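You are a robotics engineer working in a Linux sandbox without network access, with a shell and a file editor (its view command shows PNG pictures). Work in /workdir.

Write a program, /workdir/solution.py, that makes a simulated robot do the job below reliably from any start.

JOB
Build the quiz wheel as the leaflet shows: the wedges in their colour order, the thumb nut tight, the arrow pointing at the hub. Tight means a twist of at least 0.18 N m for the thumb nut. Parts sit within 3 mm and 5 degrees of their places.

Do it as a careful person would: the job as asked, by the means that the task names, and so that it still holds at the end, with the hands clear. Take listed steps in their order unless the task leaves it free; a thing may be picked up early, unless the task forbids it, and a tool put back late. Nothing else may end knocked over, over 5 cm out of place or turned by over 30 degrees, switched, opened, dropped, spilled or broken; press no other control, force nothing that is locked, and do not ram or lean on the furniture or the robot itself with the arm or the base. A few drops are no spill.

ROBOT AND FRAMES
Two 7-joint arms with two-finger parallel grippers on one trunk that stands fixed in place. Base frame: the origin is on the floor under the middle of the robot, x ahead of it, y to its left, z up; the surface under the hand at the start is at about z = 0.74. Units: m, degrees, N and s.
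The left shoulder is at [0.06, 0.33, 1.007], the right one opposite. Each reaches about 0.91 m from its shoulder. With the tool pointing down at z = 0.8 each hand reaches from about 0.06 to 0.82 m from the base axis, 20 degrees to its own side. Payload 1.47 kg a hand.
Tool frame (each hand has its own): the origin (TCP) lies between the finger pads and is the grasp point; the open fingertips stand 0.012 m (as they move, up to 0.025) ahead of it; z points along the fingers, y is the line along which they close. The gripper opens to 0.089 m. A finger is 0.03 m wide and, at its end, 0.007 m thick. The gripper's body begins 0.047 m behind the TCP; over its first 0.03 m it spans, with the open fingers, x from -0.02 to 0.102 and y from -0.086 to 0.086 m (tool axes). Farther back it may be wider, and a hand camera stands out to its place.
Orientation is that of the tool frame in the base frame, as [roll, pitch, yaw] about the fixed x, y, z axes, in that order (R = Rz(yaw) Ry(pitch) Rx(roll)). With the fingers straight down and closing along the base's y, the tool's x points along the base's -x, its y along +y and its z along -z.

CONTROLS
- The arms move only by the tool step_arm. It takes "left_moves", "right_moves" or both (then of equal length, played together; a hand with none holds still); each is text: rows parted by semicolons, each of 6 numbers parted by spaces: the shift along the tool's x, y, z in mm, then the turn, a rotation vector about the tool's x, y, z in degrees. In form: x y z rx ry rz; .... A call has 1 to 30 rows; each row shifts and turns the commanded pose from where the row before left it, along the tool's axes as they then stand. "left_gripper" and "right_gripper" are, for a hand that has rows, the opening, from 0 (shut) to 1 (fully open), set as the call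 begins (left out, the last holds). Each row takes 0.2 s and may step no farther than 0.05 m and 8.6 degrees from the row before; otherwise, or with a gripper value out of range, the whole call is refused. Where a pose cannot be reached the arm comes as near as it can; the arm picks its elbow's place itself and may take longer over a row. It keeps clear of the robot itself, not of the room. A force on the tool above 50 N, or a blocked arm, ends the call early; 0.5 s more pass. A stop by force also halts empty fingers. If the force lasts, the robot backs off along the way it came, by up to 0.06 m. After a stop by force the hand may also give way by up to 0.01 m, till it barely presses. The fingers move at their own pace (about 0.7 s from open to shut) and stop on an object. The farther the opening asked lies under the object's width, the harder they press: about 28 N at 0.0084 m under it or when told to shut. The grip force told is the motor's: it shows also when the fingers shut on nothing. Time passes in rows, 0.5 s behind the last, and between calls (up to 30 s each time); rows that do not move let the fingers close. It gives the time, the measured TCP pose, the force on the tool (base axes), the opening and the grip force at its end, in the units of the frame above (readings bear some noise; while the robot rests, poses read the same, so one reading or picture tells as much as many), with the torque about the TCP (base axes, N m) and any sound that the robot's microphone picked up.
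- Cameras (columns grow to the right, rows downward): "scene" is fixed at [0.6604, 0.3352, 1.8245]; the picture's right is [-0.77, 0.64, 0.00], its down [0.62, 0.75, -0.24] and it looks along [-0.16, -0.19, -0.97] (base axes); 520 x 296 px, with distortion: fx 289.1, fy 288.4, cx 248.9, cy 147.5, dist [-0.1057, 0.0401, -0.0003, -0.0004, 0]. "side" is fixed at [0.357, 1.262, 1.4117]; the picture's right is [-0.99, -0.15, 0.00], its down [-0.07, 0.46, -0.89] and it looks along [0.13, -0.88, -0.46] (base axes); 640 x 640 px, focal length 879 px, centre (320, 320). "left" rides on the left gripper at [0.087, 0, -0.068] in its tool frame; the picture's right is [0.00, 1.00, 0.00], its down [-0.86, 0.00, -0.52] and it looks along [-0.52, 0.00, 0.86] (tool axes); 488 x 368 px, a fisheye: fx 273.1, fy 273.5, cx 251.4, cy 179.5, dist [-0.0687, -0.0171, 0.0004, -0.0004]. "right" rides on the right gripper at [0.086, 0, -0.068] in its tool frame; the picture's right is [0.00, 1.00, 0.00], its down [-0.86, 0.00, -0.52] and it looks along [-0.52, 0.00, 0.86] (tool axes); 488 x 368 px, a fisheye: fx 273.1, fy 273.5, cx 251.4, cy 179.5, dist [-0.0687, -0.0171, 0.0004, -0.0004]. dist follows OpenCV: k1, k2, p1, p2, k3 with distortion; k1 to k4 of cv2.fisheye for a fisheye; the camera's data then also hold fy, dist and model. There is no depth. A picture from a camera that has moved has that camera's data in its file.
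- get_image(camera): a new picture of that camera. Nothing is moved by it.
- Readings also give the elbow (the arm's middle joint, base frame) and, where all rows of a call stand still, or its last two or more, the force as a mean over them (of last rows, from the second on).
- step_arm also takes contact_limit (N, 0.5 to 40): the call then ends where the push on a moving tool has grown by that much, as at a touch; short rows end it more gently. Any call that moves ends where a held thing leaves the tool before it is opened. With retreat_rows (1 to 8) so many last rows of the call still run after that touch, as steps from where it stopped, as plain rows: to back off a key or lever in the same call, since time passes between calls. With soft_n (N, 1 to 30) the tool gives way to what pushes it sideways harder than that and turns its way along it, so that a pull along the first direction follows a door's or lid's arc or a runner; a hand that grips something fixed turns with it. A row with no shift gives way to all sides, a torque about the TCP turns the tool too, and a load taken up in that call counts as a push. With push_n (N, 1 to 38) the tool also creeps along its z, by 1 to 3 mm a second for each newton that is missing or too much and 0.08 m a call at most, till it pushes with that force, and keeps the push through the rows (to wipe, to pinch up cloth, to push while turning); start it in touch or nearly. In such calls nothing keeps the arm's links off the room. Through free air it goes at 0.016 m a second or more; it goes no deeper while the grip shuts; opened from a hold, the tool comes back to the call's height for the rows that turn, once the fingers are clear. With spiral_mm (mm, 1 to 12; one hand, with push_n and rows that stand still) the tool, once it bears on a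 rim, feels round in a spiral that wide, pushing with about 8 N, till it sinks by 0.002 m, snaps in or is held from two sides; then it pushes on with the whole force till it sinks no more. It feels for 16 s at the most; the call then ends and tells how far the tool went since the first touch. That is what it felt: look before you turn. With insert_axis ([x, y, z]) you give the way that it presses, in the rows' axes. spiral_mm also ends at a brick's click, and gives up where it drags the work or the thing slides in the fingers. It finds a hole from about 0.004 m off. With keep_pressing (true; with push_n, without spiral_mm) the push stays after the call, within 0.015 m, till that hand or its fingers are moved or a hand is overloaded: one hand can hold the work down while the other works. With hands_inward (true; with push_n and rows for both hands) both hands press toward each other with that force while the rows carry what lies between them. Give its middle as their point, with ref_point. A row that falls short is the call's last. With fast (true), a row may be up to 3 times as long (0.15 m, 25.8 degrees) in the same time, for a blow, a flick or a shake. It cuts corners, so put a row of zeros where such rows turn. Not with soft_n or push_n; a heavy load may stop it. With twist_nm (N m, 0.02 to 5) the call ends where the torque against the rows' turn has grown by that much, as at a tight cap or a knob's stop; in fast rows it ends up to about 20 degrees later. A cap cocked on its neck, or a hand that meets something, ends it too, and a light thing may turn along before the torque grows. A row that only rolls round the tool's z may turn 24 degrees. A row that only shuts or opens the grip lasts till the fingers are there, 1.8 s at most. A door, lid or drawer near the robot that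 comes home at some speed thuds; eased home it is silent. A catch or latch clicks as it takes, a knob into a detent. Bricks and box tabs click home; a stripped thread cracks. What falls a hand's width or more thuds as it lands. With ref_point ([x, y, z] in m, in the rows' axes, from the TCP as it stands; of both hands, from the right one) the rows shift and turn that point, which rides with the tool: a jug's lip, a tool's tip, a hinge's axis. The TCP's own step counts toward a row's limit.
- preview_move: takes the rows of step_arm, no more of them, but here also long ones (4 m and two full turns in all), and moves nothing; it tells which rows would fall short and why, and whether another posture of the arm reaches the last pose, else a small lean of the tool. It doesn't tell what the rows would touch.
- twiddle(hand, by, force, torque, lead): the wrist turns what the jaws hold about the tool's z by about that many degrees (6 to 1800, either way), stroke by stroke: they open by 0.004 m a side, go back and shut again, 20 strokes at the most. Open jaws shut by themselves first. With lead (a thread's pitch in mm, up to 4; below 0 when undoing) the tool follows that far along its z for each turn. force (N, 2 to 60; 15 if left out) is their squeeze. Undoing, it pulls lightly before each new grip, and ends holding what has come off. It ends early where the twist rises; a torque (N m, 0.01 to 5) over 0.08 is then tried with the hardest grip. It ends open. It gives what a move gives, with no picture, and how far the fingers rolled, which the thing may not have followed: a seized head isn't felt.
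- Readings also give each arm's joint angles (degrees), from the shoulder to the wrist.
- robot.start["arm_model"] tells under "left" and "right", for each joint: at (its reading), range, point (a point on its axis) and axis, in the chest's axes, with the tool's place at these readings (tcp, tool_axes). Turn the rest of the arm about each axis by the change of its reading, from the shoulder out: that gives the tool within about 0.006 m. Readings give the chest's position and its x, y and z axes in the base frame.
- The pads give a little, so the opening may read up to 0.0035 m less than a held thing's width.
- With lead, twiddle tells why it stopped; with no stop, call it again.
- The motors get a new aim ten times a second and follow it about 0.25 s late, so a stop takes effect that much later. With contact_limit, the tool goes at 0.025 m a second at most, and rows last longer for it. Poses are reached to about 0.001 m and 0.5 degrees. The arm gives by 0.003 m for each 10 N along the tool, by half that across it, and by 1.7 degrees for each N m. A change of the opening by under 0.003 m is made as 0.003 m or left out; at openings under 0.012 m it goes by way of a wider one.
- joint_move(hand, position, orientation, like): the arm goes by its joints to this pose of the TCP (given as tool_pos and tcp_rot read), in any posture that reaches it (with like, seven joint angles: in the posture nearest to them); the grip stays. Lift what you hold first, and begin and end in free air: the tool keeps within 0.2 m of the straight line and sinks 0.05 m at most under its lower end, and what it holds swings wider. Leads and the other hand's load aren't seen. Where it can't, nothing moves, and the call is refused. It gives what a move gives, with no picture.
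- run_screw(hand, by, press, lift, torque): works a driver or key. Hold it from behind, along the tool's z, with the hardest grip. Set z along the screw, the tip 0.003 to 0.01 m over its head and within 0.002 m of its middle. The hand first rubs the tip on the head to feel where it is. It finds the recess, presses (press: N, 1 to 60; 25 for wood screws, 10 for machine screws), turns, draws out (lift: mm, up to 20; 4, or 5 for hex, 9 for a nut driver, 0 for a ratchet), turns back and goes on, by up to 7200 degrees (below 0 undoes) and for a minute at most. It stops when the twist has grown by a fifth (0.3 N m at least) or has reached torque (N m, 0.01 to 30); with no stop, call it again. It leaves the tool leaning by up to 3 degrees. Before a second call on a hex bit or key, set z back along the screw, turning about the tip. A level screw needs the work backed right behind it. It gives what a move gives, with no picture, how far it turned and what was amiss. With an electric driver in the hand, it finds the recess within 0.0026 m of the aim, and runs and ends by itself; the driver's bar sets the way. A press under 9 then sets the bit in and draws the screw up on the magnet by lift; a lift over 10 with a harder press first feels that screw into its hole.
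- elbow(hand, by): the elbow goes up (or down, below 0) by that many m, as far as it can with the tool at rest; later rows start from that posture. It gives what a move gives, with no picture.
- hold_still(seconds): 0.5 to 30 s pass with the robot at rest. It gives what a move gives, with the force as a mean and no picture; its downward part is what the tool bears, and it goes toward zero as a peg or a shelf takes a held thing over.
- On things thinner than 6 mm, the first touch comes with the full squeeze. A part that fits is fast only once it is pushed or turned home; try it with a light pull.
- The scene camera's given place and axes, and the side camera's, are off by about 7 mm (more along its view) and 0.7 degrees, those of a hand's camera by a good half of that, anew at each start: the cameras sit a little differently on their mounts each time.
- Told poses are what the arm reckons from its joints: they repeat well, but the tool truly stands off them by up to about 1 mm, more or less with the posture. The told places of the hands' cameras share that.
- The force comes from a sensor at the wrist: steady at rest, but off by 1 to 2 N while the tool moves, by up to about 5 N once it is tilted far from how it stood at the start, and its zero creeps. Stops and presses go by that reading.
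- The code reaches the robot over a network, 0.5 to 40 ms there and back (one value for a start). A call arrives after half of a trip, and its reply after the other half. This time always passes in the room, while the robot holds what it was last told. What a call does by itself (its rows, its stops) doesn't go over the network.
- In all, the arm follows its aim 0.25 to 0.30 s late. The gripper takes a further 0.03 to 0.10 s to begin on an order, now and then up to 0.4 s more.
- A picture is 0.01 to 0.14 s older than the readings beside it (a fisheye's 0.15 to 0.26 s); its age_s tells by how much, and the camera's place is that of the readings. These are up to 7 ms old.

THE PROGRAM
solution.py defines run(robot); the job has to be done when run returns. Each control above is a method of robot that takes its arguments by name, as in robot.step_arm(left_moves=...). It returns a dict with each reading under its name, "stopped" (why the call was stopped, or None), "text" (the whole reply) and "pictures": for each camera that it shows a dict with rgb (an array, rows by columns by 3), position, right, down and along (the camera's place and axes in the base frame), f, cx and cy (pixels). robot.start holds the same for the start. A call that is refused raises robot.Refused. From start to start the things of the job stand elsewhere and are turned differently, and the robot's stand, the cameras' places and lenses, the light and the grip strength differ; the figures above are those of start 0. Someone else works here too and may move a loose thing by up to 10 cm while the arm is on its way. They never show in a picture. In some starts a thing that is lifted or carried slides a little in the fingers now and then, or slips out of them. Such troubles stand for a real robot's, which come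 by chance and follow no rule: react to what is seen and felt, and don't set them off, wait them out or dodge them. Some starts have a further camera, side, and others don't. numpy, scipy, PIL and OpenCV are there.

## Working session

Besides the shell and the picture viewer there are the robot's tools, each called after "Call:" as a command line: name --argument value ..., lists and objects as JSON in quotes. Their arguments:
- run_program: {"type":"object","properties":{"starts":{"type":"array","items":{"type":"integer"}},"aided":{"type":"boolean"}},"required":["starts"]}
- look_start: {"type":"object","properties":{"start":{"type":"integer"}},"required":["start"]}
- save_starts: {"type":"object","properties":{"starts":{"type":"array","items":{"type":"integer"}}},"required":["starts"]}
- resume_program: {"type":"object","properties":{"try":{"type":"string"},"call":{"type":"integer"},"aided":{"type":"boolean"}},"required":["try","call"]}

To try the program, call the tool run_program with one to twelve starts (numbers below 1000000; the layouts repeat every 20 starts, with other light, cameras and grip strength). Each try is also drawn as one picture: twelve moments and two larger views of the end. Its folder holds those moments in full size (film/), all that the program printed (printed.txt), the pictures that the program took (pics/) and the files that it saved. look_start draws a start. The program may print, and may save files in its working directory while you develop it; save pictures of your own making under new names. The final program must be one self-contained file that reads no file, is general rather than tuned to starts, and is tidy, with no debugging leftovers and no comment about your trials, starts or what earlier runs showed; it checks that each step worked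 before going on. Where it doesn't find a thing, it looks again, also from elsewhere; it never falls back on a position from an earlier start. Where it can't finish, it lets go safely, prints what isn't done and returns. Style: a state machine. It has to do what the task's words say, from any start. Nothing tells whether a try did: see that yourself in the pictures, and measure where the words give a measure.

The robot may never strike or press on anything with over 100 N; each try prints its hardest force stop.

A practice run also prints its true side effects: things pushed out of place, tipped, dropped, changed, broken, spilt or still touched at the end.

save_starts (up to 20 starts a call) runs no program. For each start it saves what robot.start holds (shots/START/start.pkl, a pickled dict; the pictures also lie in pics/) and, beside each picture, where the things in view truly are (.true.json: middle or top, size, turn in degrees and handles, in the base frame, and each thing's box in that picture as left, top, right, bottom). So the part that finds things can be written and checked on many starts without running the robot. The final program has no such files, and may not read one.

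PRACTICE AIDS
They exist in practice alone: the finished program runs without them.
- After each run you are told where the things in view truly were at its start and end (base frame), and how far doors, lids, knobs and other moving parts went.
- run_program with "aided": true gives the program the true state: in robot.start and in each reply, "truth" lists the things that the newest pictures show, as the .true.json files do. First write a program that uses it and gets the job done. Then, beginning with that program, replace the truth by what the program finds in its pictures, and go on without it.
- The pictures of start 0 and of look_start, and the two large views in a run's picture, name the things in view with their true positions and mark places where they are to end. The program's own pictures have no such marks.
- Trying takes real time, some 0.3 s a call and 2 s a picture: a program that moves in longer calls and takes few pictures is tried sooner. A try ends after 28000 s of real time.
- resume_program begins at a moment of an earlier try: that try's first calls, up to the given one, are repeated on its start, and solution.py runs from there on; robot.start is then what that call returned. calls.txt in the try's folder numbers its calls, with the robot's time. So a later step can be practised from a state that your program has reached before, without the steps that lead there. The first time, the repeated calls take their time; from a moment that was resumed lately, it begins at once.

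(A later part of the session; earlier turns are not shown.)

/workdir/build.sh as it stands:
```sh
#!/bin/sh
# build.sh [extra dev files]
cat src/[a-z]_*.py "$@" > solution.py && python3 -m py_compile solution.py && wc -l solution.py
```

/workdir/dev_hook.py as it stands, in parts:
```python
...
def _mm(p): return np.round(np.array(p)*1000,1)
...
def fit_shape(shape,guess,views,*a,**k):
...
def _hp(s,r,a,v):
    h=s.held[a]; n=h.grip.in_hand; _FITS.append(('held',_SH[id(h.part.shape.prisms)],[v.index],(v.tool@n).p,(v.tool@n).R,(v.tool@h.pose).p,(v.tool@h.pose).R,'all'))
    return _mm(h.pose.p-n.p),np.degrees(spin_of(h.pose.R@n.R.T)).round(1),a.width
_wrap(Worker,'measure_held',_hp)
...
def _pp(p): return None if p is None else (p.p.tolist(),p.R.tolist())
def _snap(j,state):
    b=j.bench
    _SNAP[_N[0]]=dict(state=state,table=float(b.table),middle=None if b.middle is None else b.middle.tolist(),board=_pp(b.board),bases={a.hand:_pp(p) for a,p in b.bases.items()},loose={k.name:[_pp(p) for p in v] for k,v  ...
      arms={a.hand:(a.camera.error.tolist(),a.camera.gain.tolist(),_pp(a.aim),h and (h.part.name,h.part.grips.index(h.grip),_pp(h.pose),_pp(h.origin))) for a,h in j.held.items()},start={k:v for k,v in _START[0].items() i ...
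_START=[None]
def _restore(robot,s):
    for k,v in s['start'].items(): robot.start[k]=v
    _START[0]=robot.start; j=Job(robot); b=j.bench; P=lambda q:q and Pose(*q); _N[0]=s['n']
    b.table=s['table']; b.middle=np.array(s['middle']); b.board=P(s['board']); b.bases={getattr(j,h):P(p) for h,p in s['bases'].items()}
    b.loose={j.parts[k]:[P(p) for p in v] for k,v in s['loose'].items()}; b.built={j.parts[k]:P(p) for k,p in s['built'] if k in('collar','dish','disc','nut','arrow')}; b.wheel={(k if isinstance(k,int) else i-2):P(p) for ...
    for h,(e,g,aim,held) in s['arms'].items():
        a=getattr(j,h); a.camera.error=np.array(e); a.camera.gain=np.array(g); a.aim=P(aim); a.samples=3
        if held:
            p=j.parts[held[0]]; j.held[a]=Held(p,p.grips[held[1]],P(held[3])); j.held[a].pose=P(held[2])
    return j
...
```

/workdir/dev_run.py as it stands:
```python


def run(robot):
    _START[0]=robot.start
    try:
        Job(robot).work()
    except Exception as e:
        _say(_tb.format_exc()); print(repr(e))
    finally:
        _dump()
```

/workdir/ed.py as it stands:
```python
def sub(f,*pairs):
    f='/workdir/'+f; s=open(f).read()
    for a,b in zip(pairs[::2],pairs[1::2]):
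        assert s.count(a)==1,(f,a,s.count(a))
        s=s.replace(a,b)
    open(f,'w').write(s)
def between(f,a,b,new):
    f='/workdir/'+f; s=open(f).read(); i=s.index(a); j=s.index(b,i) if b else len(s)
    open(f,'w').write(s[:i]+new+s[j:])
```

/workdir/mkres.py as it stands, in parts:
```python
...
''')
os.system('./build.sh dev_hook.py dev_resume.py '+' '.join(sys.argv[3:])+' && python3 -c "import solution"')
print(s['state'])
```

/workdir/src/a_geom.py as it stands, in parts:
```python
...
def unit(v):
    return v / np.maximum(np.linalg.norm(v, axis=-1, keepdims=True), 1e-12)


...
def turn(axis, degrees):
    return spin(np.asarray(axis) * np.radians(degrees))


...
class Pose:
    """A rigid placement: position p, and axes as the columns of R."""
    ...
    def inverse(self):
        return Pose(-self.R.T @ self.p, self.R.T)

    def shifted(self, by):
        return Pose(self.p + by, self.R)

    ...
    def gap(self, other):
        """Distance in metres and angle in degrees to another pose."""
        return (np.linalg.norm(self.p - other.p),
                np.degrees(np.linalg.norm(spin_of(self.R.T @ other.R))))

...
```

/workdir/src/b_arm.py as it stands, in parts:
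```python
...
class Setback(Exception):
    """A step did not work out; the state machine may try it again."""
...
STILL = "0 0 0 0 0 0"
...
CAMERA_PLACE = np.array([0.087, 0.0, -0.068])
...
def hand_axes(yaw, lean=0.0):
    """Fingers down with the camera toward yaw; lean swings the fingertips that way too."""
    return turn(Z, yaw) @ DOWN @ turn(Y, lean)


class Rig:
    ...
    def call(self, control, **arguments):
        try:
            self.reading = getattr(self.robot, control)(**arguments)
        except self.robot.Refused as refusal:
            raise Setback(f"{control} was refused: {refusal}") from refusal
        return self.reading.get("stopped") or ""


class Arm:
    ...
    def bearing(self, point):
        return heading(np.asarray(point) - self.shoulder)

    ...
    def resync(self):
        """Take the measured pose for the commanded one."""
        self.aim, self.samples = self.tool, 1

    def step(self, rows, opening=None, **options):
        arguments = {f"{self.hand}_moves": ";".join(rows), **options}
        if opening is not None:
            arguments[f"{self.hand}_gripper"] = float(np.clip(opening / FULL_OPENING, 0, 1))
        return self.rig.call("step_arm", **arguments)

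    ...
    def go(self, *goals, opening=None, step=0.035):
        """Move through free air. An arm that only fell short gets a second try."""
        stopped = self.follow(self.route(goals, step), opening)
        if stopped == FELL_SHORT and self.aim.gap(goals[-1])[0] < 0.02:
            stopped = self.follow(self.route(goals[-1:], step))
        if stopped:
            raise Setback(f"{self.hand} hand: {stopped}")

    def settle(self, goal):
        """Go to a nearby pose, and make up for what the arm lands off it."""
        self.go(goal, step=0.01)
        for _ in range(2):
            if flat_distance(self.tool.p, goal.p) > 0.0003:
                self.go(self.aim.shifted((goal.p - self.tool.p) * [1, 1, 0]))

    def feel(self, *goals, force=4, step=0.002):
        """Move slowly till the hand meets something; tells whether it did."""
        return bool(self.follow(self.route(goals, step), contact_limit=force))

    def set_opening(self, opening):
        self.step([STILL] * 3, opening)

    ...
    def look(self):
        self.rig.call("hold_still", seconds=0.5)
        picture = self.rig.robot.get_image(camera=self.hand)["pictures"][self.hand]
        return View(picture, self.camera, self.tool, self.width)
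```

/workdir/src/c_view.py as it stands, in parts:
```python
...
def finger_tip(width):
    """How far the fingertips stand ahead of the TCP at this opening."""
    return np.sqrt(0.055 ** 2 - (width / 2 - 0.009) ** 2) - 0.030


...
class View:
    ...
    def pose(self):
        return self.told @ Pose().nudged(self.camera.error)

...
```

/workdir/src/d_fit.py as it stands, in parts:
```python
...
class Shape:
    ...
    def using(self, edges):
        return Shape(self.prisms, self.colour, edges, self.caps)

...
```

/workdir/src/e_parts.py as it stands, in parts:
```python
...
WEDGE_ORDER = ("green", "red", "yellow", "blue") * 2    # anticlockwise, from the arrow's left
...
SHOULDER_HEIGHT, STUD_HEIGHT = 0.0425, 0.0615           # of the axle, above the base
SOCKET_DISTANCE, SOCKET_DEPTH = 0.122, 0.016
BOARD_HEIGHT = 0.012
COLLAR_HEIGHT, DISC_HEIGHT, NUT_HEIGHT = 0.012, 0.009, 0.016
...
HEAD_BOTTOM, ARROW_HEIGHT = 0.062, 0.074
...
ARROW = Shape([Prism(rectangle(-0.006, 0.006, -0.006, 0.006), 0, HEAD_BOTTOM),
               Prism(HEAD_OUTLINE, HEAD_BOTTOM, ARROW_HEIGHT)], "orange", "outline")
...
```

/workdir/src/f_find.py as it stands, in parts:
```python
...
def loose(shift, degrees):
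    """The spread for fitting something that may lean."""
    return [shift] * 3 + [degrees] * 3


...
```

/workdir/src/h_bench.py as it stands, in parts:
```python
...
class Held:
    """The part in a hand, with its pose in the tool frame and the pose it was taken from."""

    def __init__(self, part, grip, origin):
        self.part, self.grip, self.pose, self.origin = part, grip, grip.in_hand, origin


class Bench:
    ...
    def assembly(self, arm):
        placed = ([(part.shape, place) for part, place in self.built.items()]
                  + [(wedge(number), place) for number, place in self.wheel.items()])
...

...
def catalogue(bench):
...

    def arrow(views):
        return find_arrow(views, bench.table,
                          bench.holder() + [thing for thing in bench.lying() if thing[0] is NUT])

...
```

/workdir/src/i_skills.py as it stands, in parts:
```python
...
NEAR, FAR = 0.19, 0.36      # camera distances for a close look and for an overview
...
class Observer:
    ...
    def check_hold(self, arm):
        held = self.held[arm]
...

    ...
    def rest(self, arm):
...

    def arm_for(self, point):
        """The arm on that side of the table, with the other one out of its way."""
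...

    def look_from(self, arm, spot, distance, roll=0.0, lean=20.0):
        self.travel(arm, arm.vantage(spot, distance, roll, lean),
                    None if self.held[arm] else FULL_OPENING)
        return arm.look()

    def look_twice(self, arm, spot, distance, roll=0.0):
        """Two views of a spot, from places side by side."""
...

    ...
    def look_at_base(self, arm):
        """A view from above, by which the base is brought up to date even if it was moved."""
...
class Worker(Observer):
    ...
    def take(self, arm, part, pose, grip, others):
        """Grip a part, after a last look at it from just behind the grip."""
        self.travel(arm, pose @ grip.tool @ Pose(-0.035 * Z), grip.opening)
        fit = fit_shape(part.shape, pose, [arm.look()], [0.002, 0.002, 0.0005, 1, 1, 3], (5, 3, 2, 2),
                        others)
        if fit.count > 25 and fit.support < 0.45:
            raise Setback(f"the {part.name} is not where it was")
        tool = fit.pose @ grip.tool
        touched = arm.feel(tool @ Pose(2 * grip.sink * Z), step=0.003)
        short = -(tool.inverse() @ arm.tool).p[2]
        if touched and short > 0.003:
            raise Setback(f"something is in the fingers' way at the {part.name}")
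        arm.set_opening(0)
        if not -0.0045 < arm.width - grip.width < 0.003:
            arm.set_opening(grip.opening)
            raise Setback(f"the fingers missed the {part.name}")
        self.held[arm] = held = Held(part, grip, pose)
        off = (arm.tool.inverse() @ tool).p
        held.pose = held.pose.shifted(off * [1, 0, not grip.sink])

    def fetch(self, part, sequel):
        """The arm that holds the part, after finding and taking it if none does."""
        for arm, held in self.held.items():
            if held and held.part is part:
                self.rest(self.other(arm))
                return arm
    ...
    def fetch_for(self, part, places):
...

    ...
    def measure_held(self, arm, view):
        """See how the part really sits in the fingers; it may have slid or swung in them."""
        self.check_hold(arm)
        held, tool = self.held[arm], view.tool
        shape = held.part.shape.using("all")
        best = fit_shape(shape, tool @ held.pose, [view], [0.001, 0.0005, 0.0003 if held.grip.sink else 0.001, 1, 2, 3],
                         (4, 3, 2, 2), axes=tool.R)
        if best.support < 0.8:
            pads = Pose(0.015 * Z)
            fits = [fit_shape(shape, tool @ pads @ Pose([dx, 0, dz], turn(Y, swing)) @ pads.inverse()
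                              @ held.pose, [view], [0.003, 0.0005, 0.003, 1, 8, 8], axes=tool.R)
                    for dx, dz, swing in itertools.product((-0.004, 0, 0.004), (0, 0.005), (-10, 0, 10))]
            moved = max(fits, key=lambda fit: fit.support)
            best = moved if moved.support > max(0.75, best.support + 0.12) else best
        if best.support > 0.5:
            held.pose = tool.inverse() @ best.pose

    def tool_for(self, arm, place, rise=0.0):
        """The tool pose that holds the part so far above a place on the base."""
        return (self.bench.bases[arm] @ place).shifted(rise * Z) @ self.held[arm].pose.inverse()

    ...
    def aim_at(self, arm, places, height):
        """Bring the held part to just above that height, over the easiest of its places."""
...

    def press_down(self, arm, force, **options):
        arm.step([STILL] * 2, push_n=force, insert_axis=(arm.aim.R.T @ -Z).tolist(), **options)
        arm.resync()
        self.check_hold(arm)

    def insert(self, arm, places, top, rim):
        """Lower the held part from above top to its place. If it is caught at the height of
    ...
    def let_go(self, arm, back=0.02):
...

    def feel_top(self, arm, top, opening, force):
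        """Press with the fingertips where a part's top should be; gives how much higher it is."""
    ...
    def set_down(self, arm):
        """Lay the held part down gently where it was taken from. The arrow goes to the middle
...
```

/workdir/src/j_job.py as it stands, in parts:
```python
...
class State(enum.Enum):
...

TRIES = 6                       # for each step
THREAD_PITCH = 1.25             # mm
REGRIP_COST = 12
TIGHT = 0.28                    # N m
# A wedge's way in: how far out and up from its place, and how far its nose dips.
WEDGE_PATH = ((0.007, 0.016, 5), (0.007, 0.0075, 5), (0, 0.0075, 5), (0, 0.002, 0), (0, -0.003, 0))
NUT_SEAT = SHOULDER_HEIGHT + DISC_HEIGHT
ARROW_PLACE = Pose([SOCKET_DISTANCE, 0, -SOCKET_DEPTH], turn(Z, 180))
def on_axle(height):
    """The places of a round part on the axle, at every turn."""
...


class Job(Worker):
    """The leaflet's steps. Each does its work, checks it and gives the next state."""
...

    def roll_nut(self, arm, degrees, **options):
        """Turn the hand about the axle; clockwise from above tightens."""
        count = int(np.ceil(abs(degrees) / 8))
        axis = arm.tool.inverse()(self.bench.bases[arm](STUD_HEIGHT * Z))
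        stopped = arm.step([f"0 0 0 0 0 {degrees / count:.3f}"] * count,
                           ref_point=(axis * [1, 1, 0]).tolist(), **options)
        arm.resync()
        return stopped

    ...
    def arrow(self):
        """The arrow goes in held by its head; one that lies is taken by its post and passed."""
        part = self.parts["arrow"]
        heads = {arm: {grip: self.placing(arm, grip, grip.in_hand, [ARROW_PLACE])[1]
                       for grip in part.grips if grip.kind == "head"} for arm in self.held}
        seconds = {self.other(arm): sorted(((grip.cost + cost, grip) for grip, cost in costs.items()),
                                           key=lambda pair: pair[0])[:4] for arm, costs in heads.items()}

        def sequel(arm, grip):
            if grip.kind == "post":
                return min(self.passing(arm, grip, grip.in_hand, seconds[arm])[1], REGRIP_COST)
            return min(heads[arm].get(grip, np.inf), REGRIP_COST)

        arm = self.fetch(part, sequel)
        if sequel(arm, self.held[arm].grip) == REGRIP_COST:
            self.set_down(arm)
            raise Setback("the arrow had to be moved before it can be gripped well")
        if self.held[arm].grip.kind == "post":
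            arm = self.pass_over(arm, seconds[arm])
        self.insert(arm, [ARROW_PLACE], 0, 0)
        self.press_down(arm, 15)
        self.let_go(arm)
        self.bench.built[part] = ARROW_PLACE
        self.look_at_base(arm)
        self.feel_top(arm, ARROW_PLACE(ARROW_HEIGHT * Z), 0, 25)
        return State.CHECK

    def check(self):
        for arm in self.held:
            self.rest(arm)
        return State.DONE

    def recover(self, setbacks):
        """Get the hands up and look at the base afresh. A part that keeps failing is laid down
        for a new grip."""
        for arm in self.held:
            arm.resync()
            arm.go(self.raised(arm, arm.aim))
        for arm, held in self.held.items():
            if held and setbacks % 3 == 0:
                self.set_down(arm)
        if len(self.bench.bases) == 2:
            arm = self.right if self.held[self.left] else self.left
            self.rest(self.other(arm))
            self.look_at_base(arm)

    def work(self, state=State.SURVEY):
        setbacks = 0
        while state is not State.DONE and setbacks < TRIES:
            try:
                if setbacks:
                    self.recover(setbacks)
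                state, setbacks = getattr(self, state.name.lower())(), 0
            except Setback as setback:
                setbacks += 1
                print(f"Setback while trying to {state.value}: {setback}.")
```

```bash
cd /workdir; cat > e1.py <<'EOF'
from ed import *
sub('src/e_parts.py','SOCKET_DEPTH = 0.122, 0.016','SOCKET_DEPTH = 0.122, 0.018')
sub('src/h_bench.py','''    """The part in a hand, with its pose in the tool frame and the pose it was taken from."""
''','''    """The part in a hand, with its pose in the tool frame and the pose it was taken from.
    The camera misjudges its distance a little: it appears shifted by mirage."""
''','''        self.part, self.grip, self.pose, self.origin = part, grip, grip.in_hand, origin
''','''        self.part, self.grip, self.pose, self.origin = part, grip, grip.in_hand, origin
        self.mirage = np.zeros(3)
''')
sub('src/i_skills.py','''        held.pose = held.pose.shifted(off * [1, 0, not grip.sink])
''','''        held.pose = held.pose.shifted(off * [1, 0, not grip.sink])
        pads = finger_tip(grip.width) * Z
        gripped, ray = held.pose.inverse()(pads), unit(pads - CAMERA_PLACE)
        self.measure_held(arm, arm.look())
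        held.mirage = ray * np.clip((held.pose(gripped) - pads)[2] / ray[2], -0.003, 0.003)
        held.pose = held.pose.shifted(-held.mirage)
''')
between('src/i_skills.py','        shape = held.part.shape.using("all")\n        best','    def tool_for','''        shape, seen = held.part.shape.using("all"), held.pose.shifted(held.mirage)
        spread = [0.001, 0.0005, 0.0003 if held.grip.sink else 0.001, 1, 2, 3]
        best = fit_shape(shape, tool @ seen, [view], spread, (4, 3, 2, 2), axes=tool.R)
        if best.count < 45:
            return
        if best.support < 0.8:
            pads = Pose(0.015 * Z)
            fits = [fit_shape(shape, tool @ pads @ Pose([dx, 0, dz], turn(Y, swing)) @ pads.inverse() @ seen,
                              [view], [0.003, 0.0005, 0.003, 1, 8, 8], axes=tool.R)
                    for dx, dz, swing in itertools.product((-0.004, 0, 0.004), (0, 0.005), (-10, 0, 10))]
            moved = max(fits, key=lambda fit: fit.support * (fit.count > 45))
            best = moved if moved.support > max(0.75, best.support + 0.12) else best
        if best.support > 0.5:
            held.pose = (tool.inverse() @ best.pose).shifted(-held.mirage)

''')
sub('src/i_skills.py','''    def press_down(self, arm, force, **options):
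        arm.step([STILL] * 2, push_n''','''    def press_down(self, arm, force, **options):
        arm.step([STILL] * (2 + force // 5), push_n''')
sub('src/j_job.py','''TIGHT = 0.28                    # N m
''','''TIGHT = 0.28                    # N m
''')
between('src/j_job.py','    def roll_nut','    def arrow','''    def roll_nut(self, arm, degrees, rows, **options):
        """Turn the hand about the axle, the way that tightens."""
        axis = arm.tool.inverse()(self.bench.bases[arm](STUD_HEIGHT * Z))
        stopped = arm.step([f"0 0 0 0 0 {degrees / rows:.3f}"] * rows,
                           ref_point=(axis * [1, 1, 0]).tolist(), **options)
        arm.resync()
        return stopped

    def nut(self):
        """Set the nut on the stud and turn it under a light push, till a light pull finds it caught."""
        part = self.parts["nut"]
        arm = self.fetch_for(part, on_axle(STUD_HEIGHT))
        place = self.aim_at(arm, on_axle(STUD_HEIGHT), STUD_HEIGHT)
        for shift in (0, 0.0015, -0.0015):
            arm.settle(self.tool_for(arm, place, 0.004) @ Pose(shift * X))
            arm.feel(arm.aim.shifted(-0.01 * Z), force=3, step=0.001)
            self.press_down(arm, 4)
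            self.roll_nut(arm, 120, 15, push_n=4)
            self.check_hold(arm)
            arm.go(arm.aim.shifted(0.0012 * Z))
            if arm.feel(arm.aim.shifted(0.005 * Z), force=3.5, step=0.001):
                self.let_go(arm)
                self.bench.built[part] = Pose((STUD_HEIGHT - 0.002) * Z)
                return State.TIGHTEN
        raise Setback("the nut does not catch the thread")

    def tighten(self):
        """Run the nut down, try its twist with the hardest grip, and feel that it is at its height."""
        part, arm = self.parts["nut"], self.arm_for(self.bench.bases[self.right].p - 0.15 * Y)
        self.look_at_base(arm)
        top = (NUT_SEAT + NUT_HEIGHT) * Z
        rise = self.feel_top(arm, top, 0.019, 3)
        if rise < -0.006:
            del self.bench.built[part]
            return State.NUT
        spot, grip = self.bench.bases[arm](NUT_SEAT * Z + rise * Z), part.grips[0]
        tool = Pose(spot + (0.007 + finger_tip(grip.width)) * Z, hand_axes(arm.bearing(spot)))
        arm.go(arm.aim.shifted(0.006 * Z))
        arm.set_opening(grip.opening)
        arm.settle(tool.shifted(0.016 * Z))
        arm.feel(arm.aim.shifted(-0.016 * Z))
        for _ in range(3):
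            if self.rig.call("twiddle", hand=arm.hand, by=1440, lead=THREAD_PITCH, torque=TIGHT):
                break
        arm.resync()
        arm.set_opening(0)
        tight = self.roll_nut(arm, 20, 8, twist_nm=TIGHT - 0.02)
        arm.set_opening(grip.opening)
        arm.go(arm.aim.shifted(0.02 * Z))
        if not tight:
            raise Setback("the nut is not tight yet")
        self.look_at_base(arm)
        if self.feel_top(arm, top, 0.019, 3) > 0.003:
            raise Setback("the nut is tight before it is down on the hub disc")
        self.bench.built[part] = Pose(NUT_SEAT * Z)
        return State.ARROW

''')
between('src/j_job.py','        self.insert(arm, [ARROW_PLACE], 0, 0)','    def recover','''        self.insert(arm, [ARROW_PLACE], 0, 0)
        self.press_down(arm, 15)
        self.let_go(arm)
        self.bench.built[part] = ARROW_PLACE
        self.look_at_base(arm)
        self.feel_top(arm, ARROW_PLACE(ARROW_HEIGHT * Z), 0, 25)
        return State.CHECK

    def check(self):
        """Look the finished wheel over, and go back to a step whose part is out of place."""
        arm, part = self.arm_for(self.bench.middle), self.parts["arrow"]
        self.look_at_base(arm)
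        if len(self.bench.wheel) < len(WEDGE_ORDER):
            return State.WEDGES
        place = self.bench.bases[arm] @ ARROW_PLACE
        views = self.look_twice(arm, place(HEAD_BOTTOM * Z), NEAR, 50 * arm.side)
        others = [thing for thing in self.bench.assembly(arm) if thing[0] is not ARROW]
        fit = fit_shape(ARROW, place, views, loose(0.003, 4), others=others)
        if fit.support < 0.6 or place.gap(fit.pose)[0] > 0.005 or place.gap(fit.pose)[1] > 6:
            del self.bench.built[part]
            self.bench.loose[part].insert(0, fit.pose)
            return State.ARROW
        return State.DONE

''')
between('src/j_job.py','    def work',None,'''    def withdraw(self):
        """Lay down what the hands still hold, and take them clear of the work."""
        for arm in self.held:
            try:
                arm.resync()
                if self.held[arm]:
                    self.set_down(arm)
                self.rest(arm)
            except Setback as setback:
                print(f"The {arm.hand} hand could not withdraw: {setback}.")

    def work(self, state=State.SURVEY):
        setbacks = 0
        for _ in range(MOST_STEPS):
            if state is State.DONE or setbacks == TRIES:
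                break
            try:
                if setbacks:
                    self.recover(setbacks)
                state, setbacks = getattr(self, state.name.lower())(), 0
            except Setback as setback:
                setbacks += 1
                print(f"Setback while trying to {state.value}: {setback}.")
        self.withdraw()
        undone = list(State)[list(State).index(state):-1]
        print("Not done: " + "; ".join(step.value for step in undone) if undone else "The wheel is built.")


def run(robot):
    Job(robot).work()
''')
sub('src/j_job.py','''TRIES = 6                       # for each step
''','''TRIES = 6                       # for each step
MOST_STEPS = 70                 # tries included
''')
sub('dev_hook.py','''return _mm(h.pose.p-n.p),''','''return _mm(h.pose.p-n.p),'mir',_mm(h.mirage),''',
 "h.part.grips.index(h.grip),_pp(h.pose),_pp(h.origin))","h.part.grips.index(h.grip),_pp(h.pose),_pp(h.origin),h.mirage.tolist())",
 "j.held[a].pose=P(held[2])","j.held[a].pose=P(held[2]); j.held[a].mirage=np.array(held[4])")
EOF
python3 e1.py; sed -n '/def feel_top/,/def set_down/p' src/i_skills.py; ./build.sh dev_hook.py dev_run.py; python3 t2.py 2>/dev/null | cut -c1-200 | head -5
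```

```text
    def feel_top(self, arm, top, opening, force):
        """Press with the fingertips where a part's top should be; gives how much higher it is."""
        base = self.bench.bases[arm]
        tips = base(top)
        lean = 15 * (flat_distance(tips, arm.shoulder) > 0.68)
        tool = Pose(tips, hand_axes(arm.bearing(tips), lean)) @ Pose(-finger_tip(opening) * Z)
        self.travel(arm, tool.shifted(0.035 * Z), opening)
        arm.feel(tool.shifted(-0.006 * Z), step=0.003)
        if arm.tool.p[2] > tool.p[2] - 0.004:
            self.press_down(arm, force)
        return arm.tool.p[2] - tool.p[2]

    def set_down(self, arm):
1930 solution.py
quiz wheel base [0.17, 0.26, 0.084] {'foot_top_z', 'tilt', 'size', 'box', 'yaw', 'centre', 'name'}
   0 [0.564, 0.043, 0.782] -88.0 0 [0.74, 0.823]
   1 [0.458, 0.106, 0.782] -90.0 0 [0.74, 0.823]
   2 [0.529, -0.085, 0.782] -94.0 0 [0.74, 0.823]
   3 [0.516, -0.058, 0.782] -91.0 0 [0.74, 0.823]
```

```bash
cd /workdir; cat > e1.py <<'EOF'
from ed import *
sub('src/j_job.py','self.arm_for(self.bench.bases[self.right].p - 0.15 * Y)','self.arm_at_base()','arm, part = self.arm_for(self.bench.middle), self.parts["arrow"]','part, arm = self.parts["arrow"], self.arm_at_base()','if rise < -0.006:','if rise < -0.004:',
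'tight = self.roll_nut(arm, 20, 8, twist_nm=TIGHT - 0.02)','tight = "torque" in self.roll_nut(arm, 20, 8, twist_nm=TIGHT - 0.02)')
sub('src/i_skills.py','''    def look_from(''','''    def arm_at_base(self):
        return self.arm_for(self.bench.bases[self.right].p)

    def look_from(''')
EOF
python3 e1.py; ./build.sh dev_hook.py dev_run.py
```

```text
1933 solution.py
```

Call:
run_program --starts '[1,3,6,9,10,17,18,19]' --aided true

```text
start 1: the program ran to its end; ended at 1165 s after 659 calls; force stops 0; side effects: none; picture: runs/017_start1/film.png
truly, at the start (base frame, m): quiz wheel base middle [0.458, 0.106, 0.782], turned -90.0 degrees; bearing collar middle [0.454, -0.03, 0.754], turned 118.0 degrees; wheel dish middle [0.488, -0.186, 0.767], turned 95.0 degrees; blue wedge middle [0.6, 0.402, 0.761], turned 28.0 degrees; yellow wedge middle [0.584, 0.269, 0.761], turned -17.0 degrees; red wedge middle [0.313, 0.294, 0.761], turned -10.0 degrees; green wedge middle [0.362, 0.388, 0.761], turned -84.0 degrees; blue wedge middle [0.46, 0.388, 0.761], turned -99.0 degrees; yellow wedge middle [0.427, 0.28, 0.761], turned 164.0 degrees; red wedge middle [0.506, 0.574, 0.757], turned 142.0 degrees; green wedge middle [0.314, 0.564, 0.753], turned -62.0 degrees; hub disc middle [0.347, -0.048, 0.756], turned 154.0 degrees; arrow pointer middle [0.312, -0.348, 0.753], turned -42.0 degrees; thumb nut middle [0.34, -0.196, 0.76], turned -110.0 degrees; wedge board middle [0.46, 0.388, 0.744], turned -90.0 degrees; wheel parts board middle [0.448, -0.19, 0.758], turned -85.0 degrees
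truly, at the end (base frame, m): quiz wheel base middle [0.459, 0.106, 0.782], turned -90.0 degrees; bearing collar middle [0.444, 0.106, 0.768], turned -119.0 degrees; wheel dish middle [0.444, 0.106, 0.789], turned 131.0 degrees; blue wedge middle [0.386, 0.108, 0.792], turned 88.0 degrees; yellow wedge middle [0.405, 0.148, 0.792], turned 44.0 degrees; red wedge middle [0.441, 0.049, 0.792], turned 178.0 degrees; green wedge middle [0.485, 0.147, 0.792], turned -46.0 degrees; blue wedge middle [0.501, 0.103, 0.792], turned -92.0 degrees; yellow wedge middle [0.482, 0.063, 0.792], turned -137.0 degrees; red wedge middle [0.445, 0.164, 0.792], turned -1.0 degrees; green wedge middle [0.402, 0.067, 0.792], turned 133.0 degrees; hub disc middle [0.445, 0.106, 0.81], turned 152.0 degrees; arrow pointer middle [0.548, 0.106, 0.781], turned -90.0 degrees; thumb nut middle [0.444, 0.106, 0.822], turned -176.0 degrees; wedge board middle [0.46, 0.388, 0.744], turned -90.0 degrees; wheel parts board middle [0.448, -0.189, 0.758], turned -85.0 degrees
Setback while trying to lay the wedges in their colour order: the green wedge slipped out of the fingers.
The wheel is built.

start 3: the program ran to its end; ended at 1012 s after 569 calls; force stops 0; side effects: none; picture: runs/017_start3/film.png
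truly, at the start (base frame, m): quiz wheel base middle [0.516, -0.058, 0.782], turned -91.0 degrees; bearing collar middle [0.509, -0.185, 0.754], turned -99.0 degrees; wheel dish middle [0.595, -0.348, 0.767], turned 87.0 degrees; blue wedge middle [0.657, 0.245, 0.761], turned -87.0 degrees; yellow wedge middle [0.666, 0.146, 0.761], turned -86.0 degrees; red wedge middle [0.446, 0.111, 0.761], turned 122.0 degrees; green wedge middle [0.462, 0.228, 0.761], turned -79.0 degrees; blue wedge middle [0.559, 0.237, 0.761], turned -94.0 degrees; yellow wedge middle [0.568, 0.137, 0.761], turned -88.0 degrees; red wedge middle [0.555, 0.41, 0.758], turned -149.0 degrees; green wedge middle [0.454, 0.374, 0.761], turned -165.0 degrees; hub disc middle [0.589, -0.205, 0.756], turned 70.0 degrees; arrow pointer middle [0.432, -0.436, 0.791], turned 177.0 degrees; thumb nut middle [0.457, -0.354, 0.76], turned -58.0 degrees; wedge board middle [0.56, 0.237, 0.744], turned -85.0 degrees; wheel parts board middle [0.555, -0.345, 0.758], turned -93.0 degrees
truly, at the end (base frame, m): quiz wheel base middle [0.515, -0.059, 0.782], turned -91.0 degrees; bearing collar middle [0.5, -0.059, 0.768], turned 7.0 degrees; wheel dish middle [0.5, -0.059, 0.789], turned 127.0 degrees; blue wedge middle [0.558, -0.06, 0.792], turned -92.0 degrees; yellow wedge middle [0.539, -0.102, 0.792], turned -138.0 degrees; red wedge middle [0.501, -0.001, 0.792], turned -1.0 degrees; green wedge middle [0.456, -0.097, 0.792], turned 132.0 degrees; blue wedge middle [0.442, -0.056, 0.792], turned 88.0 degrees; yellow wedge middle [0.46, -0.016, 0.792], turned 43.0 degrees; red wedge middle [0.496, -0.116, 0.792], turned 177.0 degrees; green wedge middle [0.542, -0.018, 0.792], turned -46.0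 degrees; hub disc middle [0.5, -0.059, 0.81], turned 132.0 degrees; arrow pointer middle [0.604, -0.059, 0.781], turned -91.0 degrees; thumb nut middle [0.5, -0.059, 0.822], turned -73.0 degrees; wheel parts board middle [0.555, -0.345, 0.758], turned -93.0 degrees; wedge board middle [0.56, 0.237, 0.744], turned -85.0 degrees
The wheel is built.

start 6: the program ran to its end; ended at 1054 s after 585 calls; force stops 0; side effects: none; picture: runs/017_start6/film.png
truly, at the start (base frame, m): quiz wheel base middle [0.503, -0.003, 0.782], turned -93.0 degrees; bearing collar middle [0.4, -0.132, 0.753], turned 66.0 degrees; wheel dish middle [0.55, -0.292, 0.767], turned 90.0 degrees; blue wedge middle [0.6, 0.278, 0.761], turned -96.0 degrees; yellow wedge middle [0.593, 0.179, 0.761], turned -95.0 degrees; red wedge middle [0.357, 0.2, 0.761], turned 176.0 degrees; green wedge middle [0.405, 0.293, 0.761], turned -89.0 degrees; blue wedge middle [0.502, 0.286, 0.761], turned -104.0 degrees; yellow wedge middle [0.495, 0.186, 0.761], turned -97.0 degrees; red wedge middle [0.516, 0.424, 0.761], turned -133.0 degrees; green wedge middle [0.395, 0.433, 0.761], turned -150.0 degrees; hub disc middle [0.392, -0.252, 0.756], turned 90.0 degrees; arrow pointer middle [0.36, -0.453, 0.754], turned 69.0 degrees; thumb nut middle [0.392, -0.322, 0.76], turned 90.0 degrees; wheel parts board middle [0.51, -0.292, 0.758], turned -90.0 degrees; wedge board middle [0.503, 0.285, 0.744], turned -94.0 degrees
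truly, at the end (base frame, m): quiz wheel base middle [0.503, -0.003, 0.782], turned -93.0 degrees; bearing collar middle [0.489, -0.002, 0.768], turned 19.0 degrees; wheel dish middle [0.489, -0.002, 0.789], turned 129.0 degrees; blue wedge middle [0.547, -0.006, 0.792], turned -94.0 degrees; yellow wedge middle [0.526, -0.045, 0.792], turned -139.0 degrees; red wedge middle [0.493, 0.055, 0.792], turned -3.0 degrees; green wedge middle [0.532, 0.036, 0.792], turned -48.0 degrees; blue wedge middle [0.431, 0.003, 0.792], turned 86.0 degrees; yellow wedge middle [0.451, 0.041, 0.792], turned 41.0 degrees; red wedge middle [0.485, -0.06, 0.792], turned 176.0 degrees; green wedge middle [0.445, -0.04, 0.792], turned 132.0 degrees; hub disc middle [0.489, -0.002, 0.81], turned 68.0 degrees; arrow pointer middle [0.592, -0.008, 0.782], turned -93.0 degrees; thumb nut middle [0.488, -0.002, 0.822], turned 114.0 degrees; wheel parts board middle [0.51, -0.292, 0.758], turned -90.0 degrees; wedge board middle [0.503, 0.285, 0.744], turned -94.0 degrees
The wheel is built.

start 9: the program ran to its end; ended at 1009 s after 571 calls; force stops 0; side effects: none; picture: runs/017_start9/film.png
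truly, at the start (base frame, m): quiz wheel base middle [0.497, -0.066, 0.782], turned -93.0 degrees; bearing collar middle [0.418, -0.213, 0.758], turned 128.0 degrees; wheel dish middle [0.548, -0.349, 0.767], turned 92.0 degrees; blue wedge middle [0.622, 0.233, 0.761], turned -94.0 degrees; yellow wedge middle [0.618, 0.133, 0.761], turned -93.0 degrees; red wedge middle [0.375, 0.099, 0.761], turned -77.0 degrees; green wedge middle [0.426, 0.241, 0.761], turned -87.0 degrees; blue wedge middle [0.524, 0.237, 0.761], turned -102.0 degrees; yellow wedge middle [0.52, 0.137, 0.761], turned -95.0 degrees; red wedge middle [0.529, 0.337, 0.761], turned -92.0 degrees; green wedge middle [0.403, 0.342, 0.761], turned 107.0 degrees; hub disc middle [0.391, -0.282, 0.756], turned 155.0 degrees; arrow pointer middle [0.392, -0.45, 0.791], turned -178.0 degrees; thumb nut middle [0.369, -0.384, 0.76], turned 178.0 degrees; wedge board middle [0.525, 0.237, 0.744], turned -92.0 degrees; wheel parts board middle [0.508, -0.35, 0.758], turned -88.0 degrees
truly, at the end (base frame, m): quiz wheel base middle [0.496, -0.065, 0.782], turned -93.0 degrees; bearing collar middle [0.481, -0.065, 0.768], turned 170.0 degrees; wheel dish middle [0.481, -0.064, 0.789], turned 130.0 degrees; blue wedge middle [0.423, -0.06, 0.792], turned 87.0 degrees; yellow wedge middle [0.518, -0.109, 0.792], turned -139.0 degrees; red wedge middle [0.476, -0.121, 0.792], turned 176.0 degrees; green wedge middle [0.524, -0.025, 0.792], turned -47.0 degrees; blue wedge middle [0.539, -0.069, 0.792], turned -95.0 degrees; yellow wedge middle [0.443, -0.021, 0.792], turned 42.0 degrees; red wedge middle [0.484, -0.007, 0.792], turned -3.0 degrees; green wedge middle [0.437, -0.102, 0.792], turned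 131.0 degrees; hub disc middle [0.482, -0.064, 0.81], turned 127.0 degrees; arrow pointer middle [0.585, -0.069, 0.781], turned -93.0 degrees; thumb nut middle [0.481, -0.065, 0.822], turned -169.0 degrees; wheel parts board middle [0.508, -0.35, 0.758], turned -88.0 degrees; wedge board middle [0.525, 0.237, 0.744], turned -92.0 degrees
The wheel is built.

start 10: the program ran to its end; ended at 1253 s after 864 calls; force stops 0; side effects: none; picture: runs/017_start10/film.png
truly, at the start (base frame, m): quiz wheel base middle [0.435, 0.031, 0.782], turned -90.0 degrees; bearing collar middle [0.321, -0.109, 0.758], turned -87.0 degrees; wheel dish middle [0.45, -0.251, 0.767], turned 88.0 degrees; blue wedge middle [0.511, 0.331, 0.761], turned -91.0 degrees; yellow wedge middle [0.532, 0.207, 0.761], turned 144.0 degrees; red wedge middle [0.316, 0.229, 0.761], turned -97.0 degrees; green wedge middle [0.315, 0.329, 0.761], turned -84.0 degrees; blue wedge middle [0.413, 0.33, 0.761], turned -99.0 degrees; yellow wedge middle [0.414, 0.23, 0.761], turned -92.0 degrees; red wedge middle [0.438, 0.554, 0.753], turned -96.0 degrees; green wedge middle [0.278, 0.481, 0.761], turned 133.0 degrees; hub disc middle [0.43, -0.096, 0.756], turned 5.0 degrees; arrow pointer middle [0.246, -0.307, 0.753], turned 9.0 degrees; thumb nut middle [0.311, -0.221, 0.76], turned 102.0 degrees; wedge board middle [0.414, 0.33, 0.744], turned -89.0 degrees; quiz wheel leaflet middle [0.753, 0.03, 0.873], turned -88.0 degrees
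truly, at the end (base frame, m): quiz wheel base middle [0.435, 0.031, 0.782], turned -90.0 degrees; bearing collar middle [0.42, 0.032, 0.768], turned -47.0 degrees; wheel dish middle [0.42, 0.031, 0.789], turned 113.0 degrees; blue wedge middle [0.362, 0.036, 0.792], turned 86.0 degrees; yellow wedge middle [0.382, 0.075, 0.792], turned 41.0 degrees; red wedge middle [0.414, -0.026, 0.792], turned 175.0 degrees; green wedge middle [0.463, 0.07, 0.792], turned -48.0 degrees; blue wedge middle [0.478, 0.026, 0.792], turned -94.0 degrees; yellow wedge middle [0.457, -0.013, 0.792], turned -139.0 degrees; red wedge middle [0.424, 0.089, 0.792], turned -3.0 degrees; green wedge middle [0.375, -0.006, 0.792], turned 130.0 degrees; hub disc middle [0.43, -0.096, 0.756], turned 5.0 degrees; arrow pointer middle [0.246, -0.307, 0.753], turned 9.0 degrees; thumb nut middle [0.311, -0.221, 0.76], turned 102.0 degrees; wedge board middle [0.414, 0.33, 0.744], turned -89.0 degrees; wheel parts board middle [0.41, -0.25, 0.758], turned -92.0 degrees
Setback while trying to lay the wedges in their colour order: the blue wedge is not where it was.
Setback while trying to put the hub disc on: the disc is nowhere in view.
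Setback while trying to put the hub disc on: left hand: the arm fell short.
Setback while trying to put the hub disc on: left hand: the arm fell short.
Setback while trying to put the hub disc on: the disc is nowhere in view.
Setback while trying to put the hub disc on: the disc is nowhere in view.
Setback while trying to put the hub disc on: the disc is nowhere in view.
Not done: put the hub disc on; start the thumb nut on its thread; tighten the thumb nut; stand the arrow in its socket; check the finished wheel

start 17: the program ran to its end; ended at 1186 s after 649 calls; force stops 0; side effects: none; picture: runs/017_start17/film.png
truly, at the start (base frame, m): quiz wheel base middle [0.545, 0.048, 0.782], turned 99.0 degrees; bearing collar middle [0.528, -0.1, 0.758], turned -24.0 degrees; wheel dish middle [0.607, -0.232, 0.767], turned 93.0 degrees; blue wedge middle [0.672, 0.353, 0.761], turned 129.0 degrees; yellow wedge middle [0.657, 0.238, 0.761], turned -91.0 degrees; red wedge middle [0.462, 0.238, 0.761], turned -98.0 degrees; green wedge middle [0.462, 0.338, 0.761], turned -84.0 degrees; blue wedge middle [0.56, 0.338, 0.761], turned -99.0 degrees; yellow wedge middle [0.57, 0.218, 0.761], turned -94.0 degrees; red wedge middle [0.571, 0.48, 0.761], turned 176.0 degrees; green wedge middle [0.45, 0.445, 0.761], turned 18.0 degrees; hub disc middle [0.447, -0.2, 0.756], turned 93.0 degrees; arrow pointer middle [0.415, -0.319, 0.754], turned -32.0 degrees; thumb nut middle [0.474, -0.265, 0.76], turned -97.0 degrees; wedge board middle [0.56, 0.338, 0.744], turned -90.0 degrees; wheel parts board middle [0.567, -0.234, 0.758], turned -87.0 degrees
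truly, at the end (base frame, m): quiz wheel base middle [0.544, 0.048, 0.782], turned 100.0 degrees; bearing collar middle [0.559, 0.051, 0.768], turned -55.0 degrees; wheel dish middle [0.559, 0.05, 0.789], turned 118.0 degrees; blue wedge middle [0.502, 0.045, 0.792], turned 95.0 degrees; yellow wedge middle [0.515, 0.088, 0.792], turned 49.0 degrees; red wedge middle [0.555, 0.108, 0.792], turned 5.0 degrees; green wedge middle [0.597, 0.094, 0.792], turned -40.0 degrees; blue wedge middle [0.616, 0.054, 0.792], turned -83.0 degrees; yellow wedge middle [0.602, 0.013, 0.792], turned -128.0 degrees; red wedge middle [0.564, -0.007, 0.792], turned -173.0 degrees; green wedge middle [0.522, 0.006, 0.792], turned 141.0 degrees; hub disc middle [0.559, 0.05, 0.81], turned 61.0 degrees; arrow pointer middle [0.456, 0.033, 0.782], turned 100.0 degrees; thumb nut middle [0.559, 0.05, 0.822], turned -104.0 degrees; wedge board middle [0.56, 0.338, 0.744], turned -90.0 degrees; wheel parts board middle [0.567, -0.234, 0.758], turned -87.0 degrees
The wheel is built.

start 18: the program ran to its end; ended at 1166 s after 646 calls; force stops 0; side effects: none; picture: runs/017_start18/film.png
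truly, at the start (base frame, m): quiz wheel base middle [0.436, 0.04, 0.782], turned -90.0 degrees; bearing collar middle [0.492, -0.083, 0.754], turned -145.0 degrees; wheel dish middle [0.45, -0.242, 0.767], turned 90.0 degrees; blue wedge middle [0.507, 0.338, 0.761], turned -92.0 degrees; yellow wedge middle [0.53, 0.233, 0.761], turned -159.0 degrees; red wedge middle [0.316, 0.198, 0.761], turned 87.0 degrees; green wedge middle [0.312, 0.338, 0.761], turned -84.0 degrees; blue wedge middle [0.41, 0.338, 0.761], turned -99.0 degrees; yellow wedge middle [0.409, 0.238, 0.761], turned -93.0 degrees; red wedge middle [0.46, 0.44, 0.761], turned -80.0 degrees; green wedge middle [0.338, 0.495, 0.76], turned -44.0 degrees; hub disc middle [0.292, -0.202, 0.756], turned 90.0 degrees; arrow pointer middle [0.304, -0.41, 0.751], turned 170.0 degrees; thumb nut middle [0.27, -0.322, 0.76], turned 179.0 degrees; wedge board middle [0.41, 0.338, 0.744], turned -90.0 degrees; quiz wheel leaflet middle [0.723, 0.114, 0.873], turned -82.0 degrees
truly, at the end (base frame, m): quiz wheel base middle [0.435, 0.04, 0.782], turned -90.0 degrees; bearing collar middle [0.42, 0.04, 0.768], turned 11.0 degrees; wheel dish middle [0.42, 0.04, 0.789], turned 131.0 degrees; blue wedge middle [0.362, 0.041, 0.792], turned 89.0 degrees; yellow wedge middle [0.381, 0.082, 0.792], turned 45.0 degrees; red wedge middle [0.421, 0.097, 0.792], turned 0.0 degrees; green wedge middle [0.378, 0.0, 0.792], turned 133.0 degrees; blue wedge middle [0.478, 0.038, 0.792], turned -91.0 degrees; yellow wedge middle [0.46, -0.003, 0.792], turned -137.0 degrees; red wedge middle [0.418, -0.017, 0.792], turned 178.0 degrees; green wedge middle [0.462, 0.081, 0.792], turned -46.0 degrees; hub disc middle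 [0.42, 0.041, 0.81], turned 178.0 degrees; arrow pointer middle [0.524, 0.04, 0.781], turned -90.0 degrees; thumb nut middle [0.42, 0.04, 0.822], turned -109.0 degrees; wedge board middle [0.41, 0.338, 0.744], turned -90.0 degrees; wheel parts board middle [0.41, -0.242, 0.758], turned -90.0 degrees
Setback while trying to stand the arrow in its socket: the arrow slipped out of the fingers.
The wheel is built.

start 19: the program ran to its end; ended at 1175 s after 624 calls; force stops 0; side effects: none; picture: runs/017_start19/film.png
truly, at the start (base frame, m): quiz wheel base middle [0.415, -0.052, 0.782], turned -90.0 degrees; bearing collar middle [0.26, -0.235, 0.758], turned -119.0 degrees; wheel dish middle [0.44, -0.317, 0.767], turned 95.0 degrees; blue wedge middle [0.527, 0.247, 0.761], turned 33.0 degrees; yellow wedge middle [0.534, 0.105, 0.761], turned 32.0 degrees; red wedge middle [0.272, 0.126, 0.761], turned 19.0 degrees; green wedge middle [0.311, 0.238, 0.761], turned -84.0 degrees; blue wedge middle [0.409, 0.238, 0.761], turned -99.0 degrees; yellow wedge middle [0.409, 0.138, 0.761], turned -93.0 degrees; red wedge middle [0.444, 0.374, 0.761], turned -109.0 degrees; green wedge middle [0.316, 0.392, 0.761], turned 80.0 degrees; hub disc middle [0.279, -0.291, 0.756], turned 95.0 degrees; arrow pointer middle [0.265, -0.474, 0.751], turned 137.0 degrees; thumb nut middle [0.285, -0.36, 0.76], turned 95.0 degrees; wedge board middle [0.41, 0.238, 0.744], turned -90.0 degrees; wheel parts board middle [0.4, -0.32, 0.758], turned -85.0 degrees
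truly, at the end (base frame, m): quiz wheel base middle [0.415, -0.053, 0.782], turned -90.0 degrees; bearing collar middle [0.4, -0.052, 0.768], turned -118.0 degrees; wheel dish middle [0.4, -0.053, 0.789], turned 130.0 degrees; blue wedge middle [0.343, -0.051, 0.792], turned 89.0 degrees; yellow wedge middle [0.441, -0.094, 0.792], turned -135.0 degrees; red wedge middle [0.4, -0.111, 0.792], turned 180.0 degrees; green wedge middle [0.359, -0.093, 0.792], turned 134.0 degrees; blue wedge middle [0.457, -0.053, 0.792], turned -91.0 degrees; yellow wedge middle [0.359, -0.011, 0.792], turned 44.0 degrees; red wedge middle [0.4, 0.004, 0.792], turned -1.0 degrees; green wedge middle [0.441, -0.012, 0.792], turned -46.0 degrees; hub disc middle [0.4, -0.053, 0.81], turned 76.0 degrees; arrow pointer middle [0.265, -0.473, 0.751], turned 137.0 degrees; thumb nut middle [0.4, -0.053, 0.822], turned 51.0 degrees; wheel parts board middle [0.4, -0.32, 0.758], turned -85.0 degrees; wedge board middle [0.41, 0.238, 0.744], turned -90.0 degrees
Setback while trying to stand the arrow in its socket: something is in the fingers' way at the arrow.
Setback while trying to stand the arrow in its socket: something is in the fingers' way at the arrow.
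Setback while trying to stand the arrow in its socket: something is in the fingers' way at the arrow.
Setback while trying to stand the arrow in its socket: something is in the fingers' way at the arrow.
Setback while trying to stand the arrow in its socket: something is in the fingers' way at the arrow.
Setback while trying to stand the arrow in its socket: something is in the fingers' way at the arrow.
Not done: stand the arrow in its socket; check the finished wheel
```

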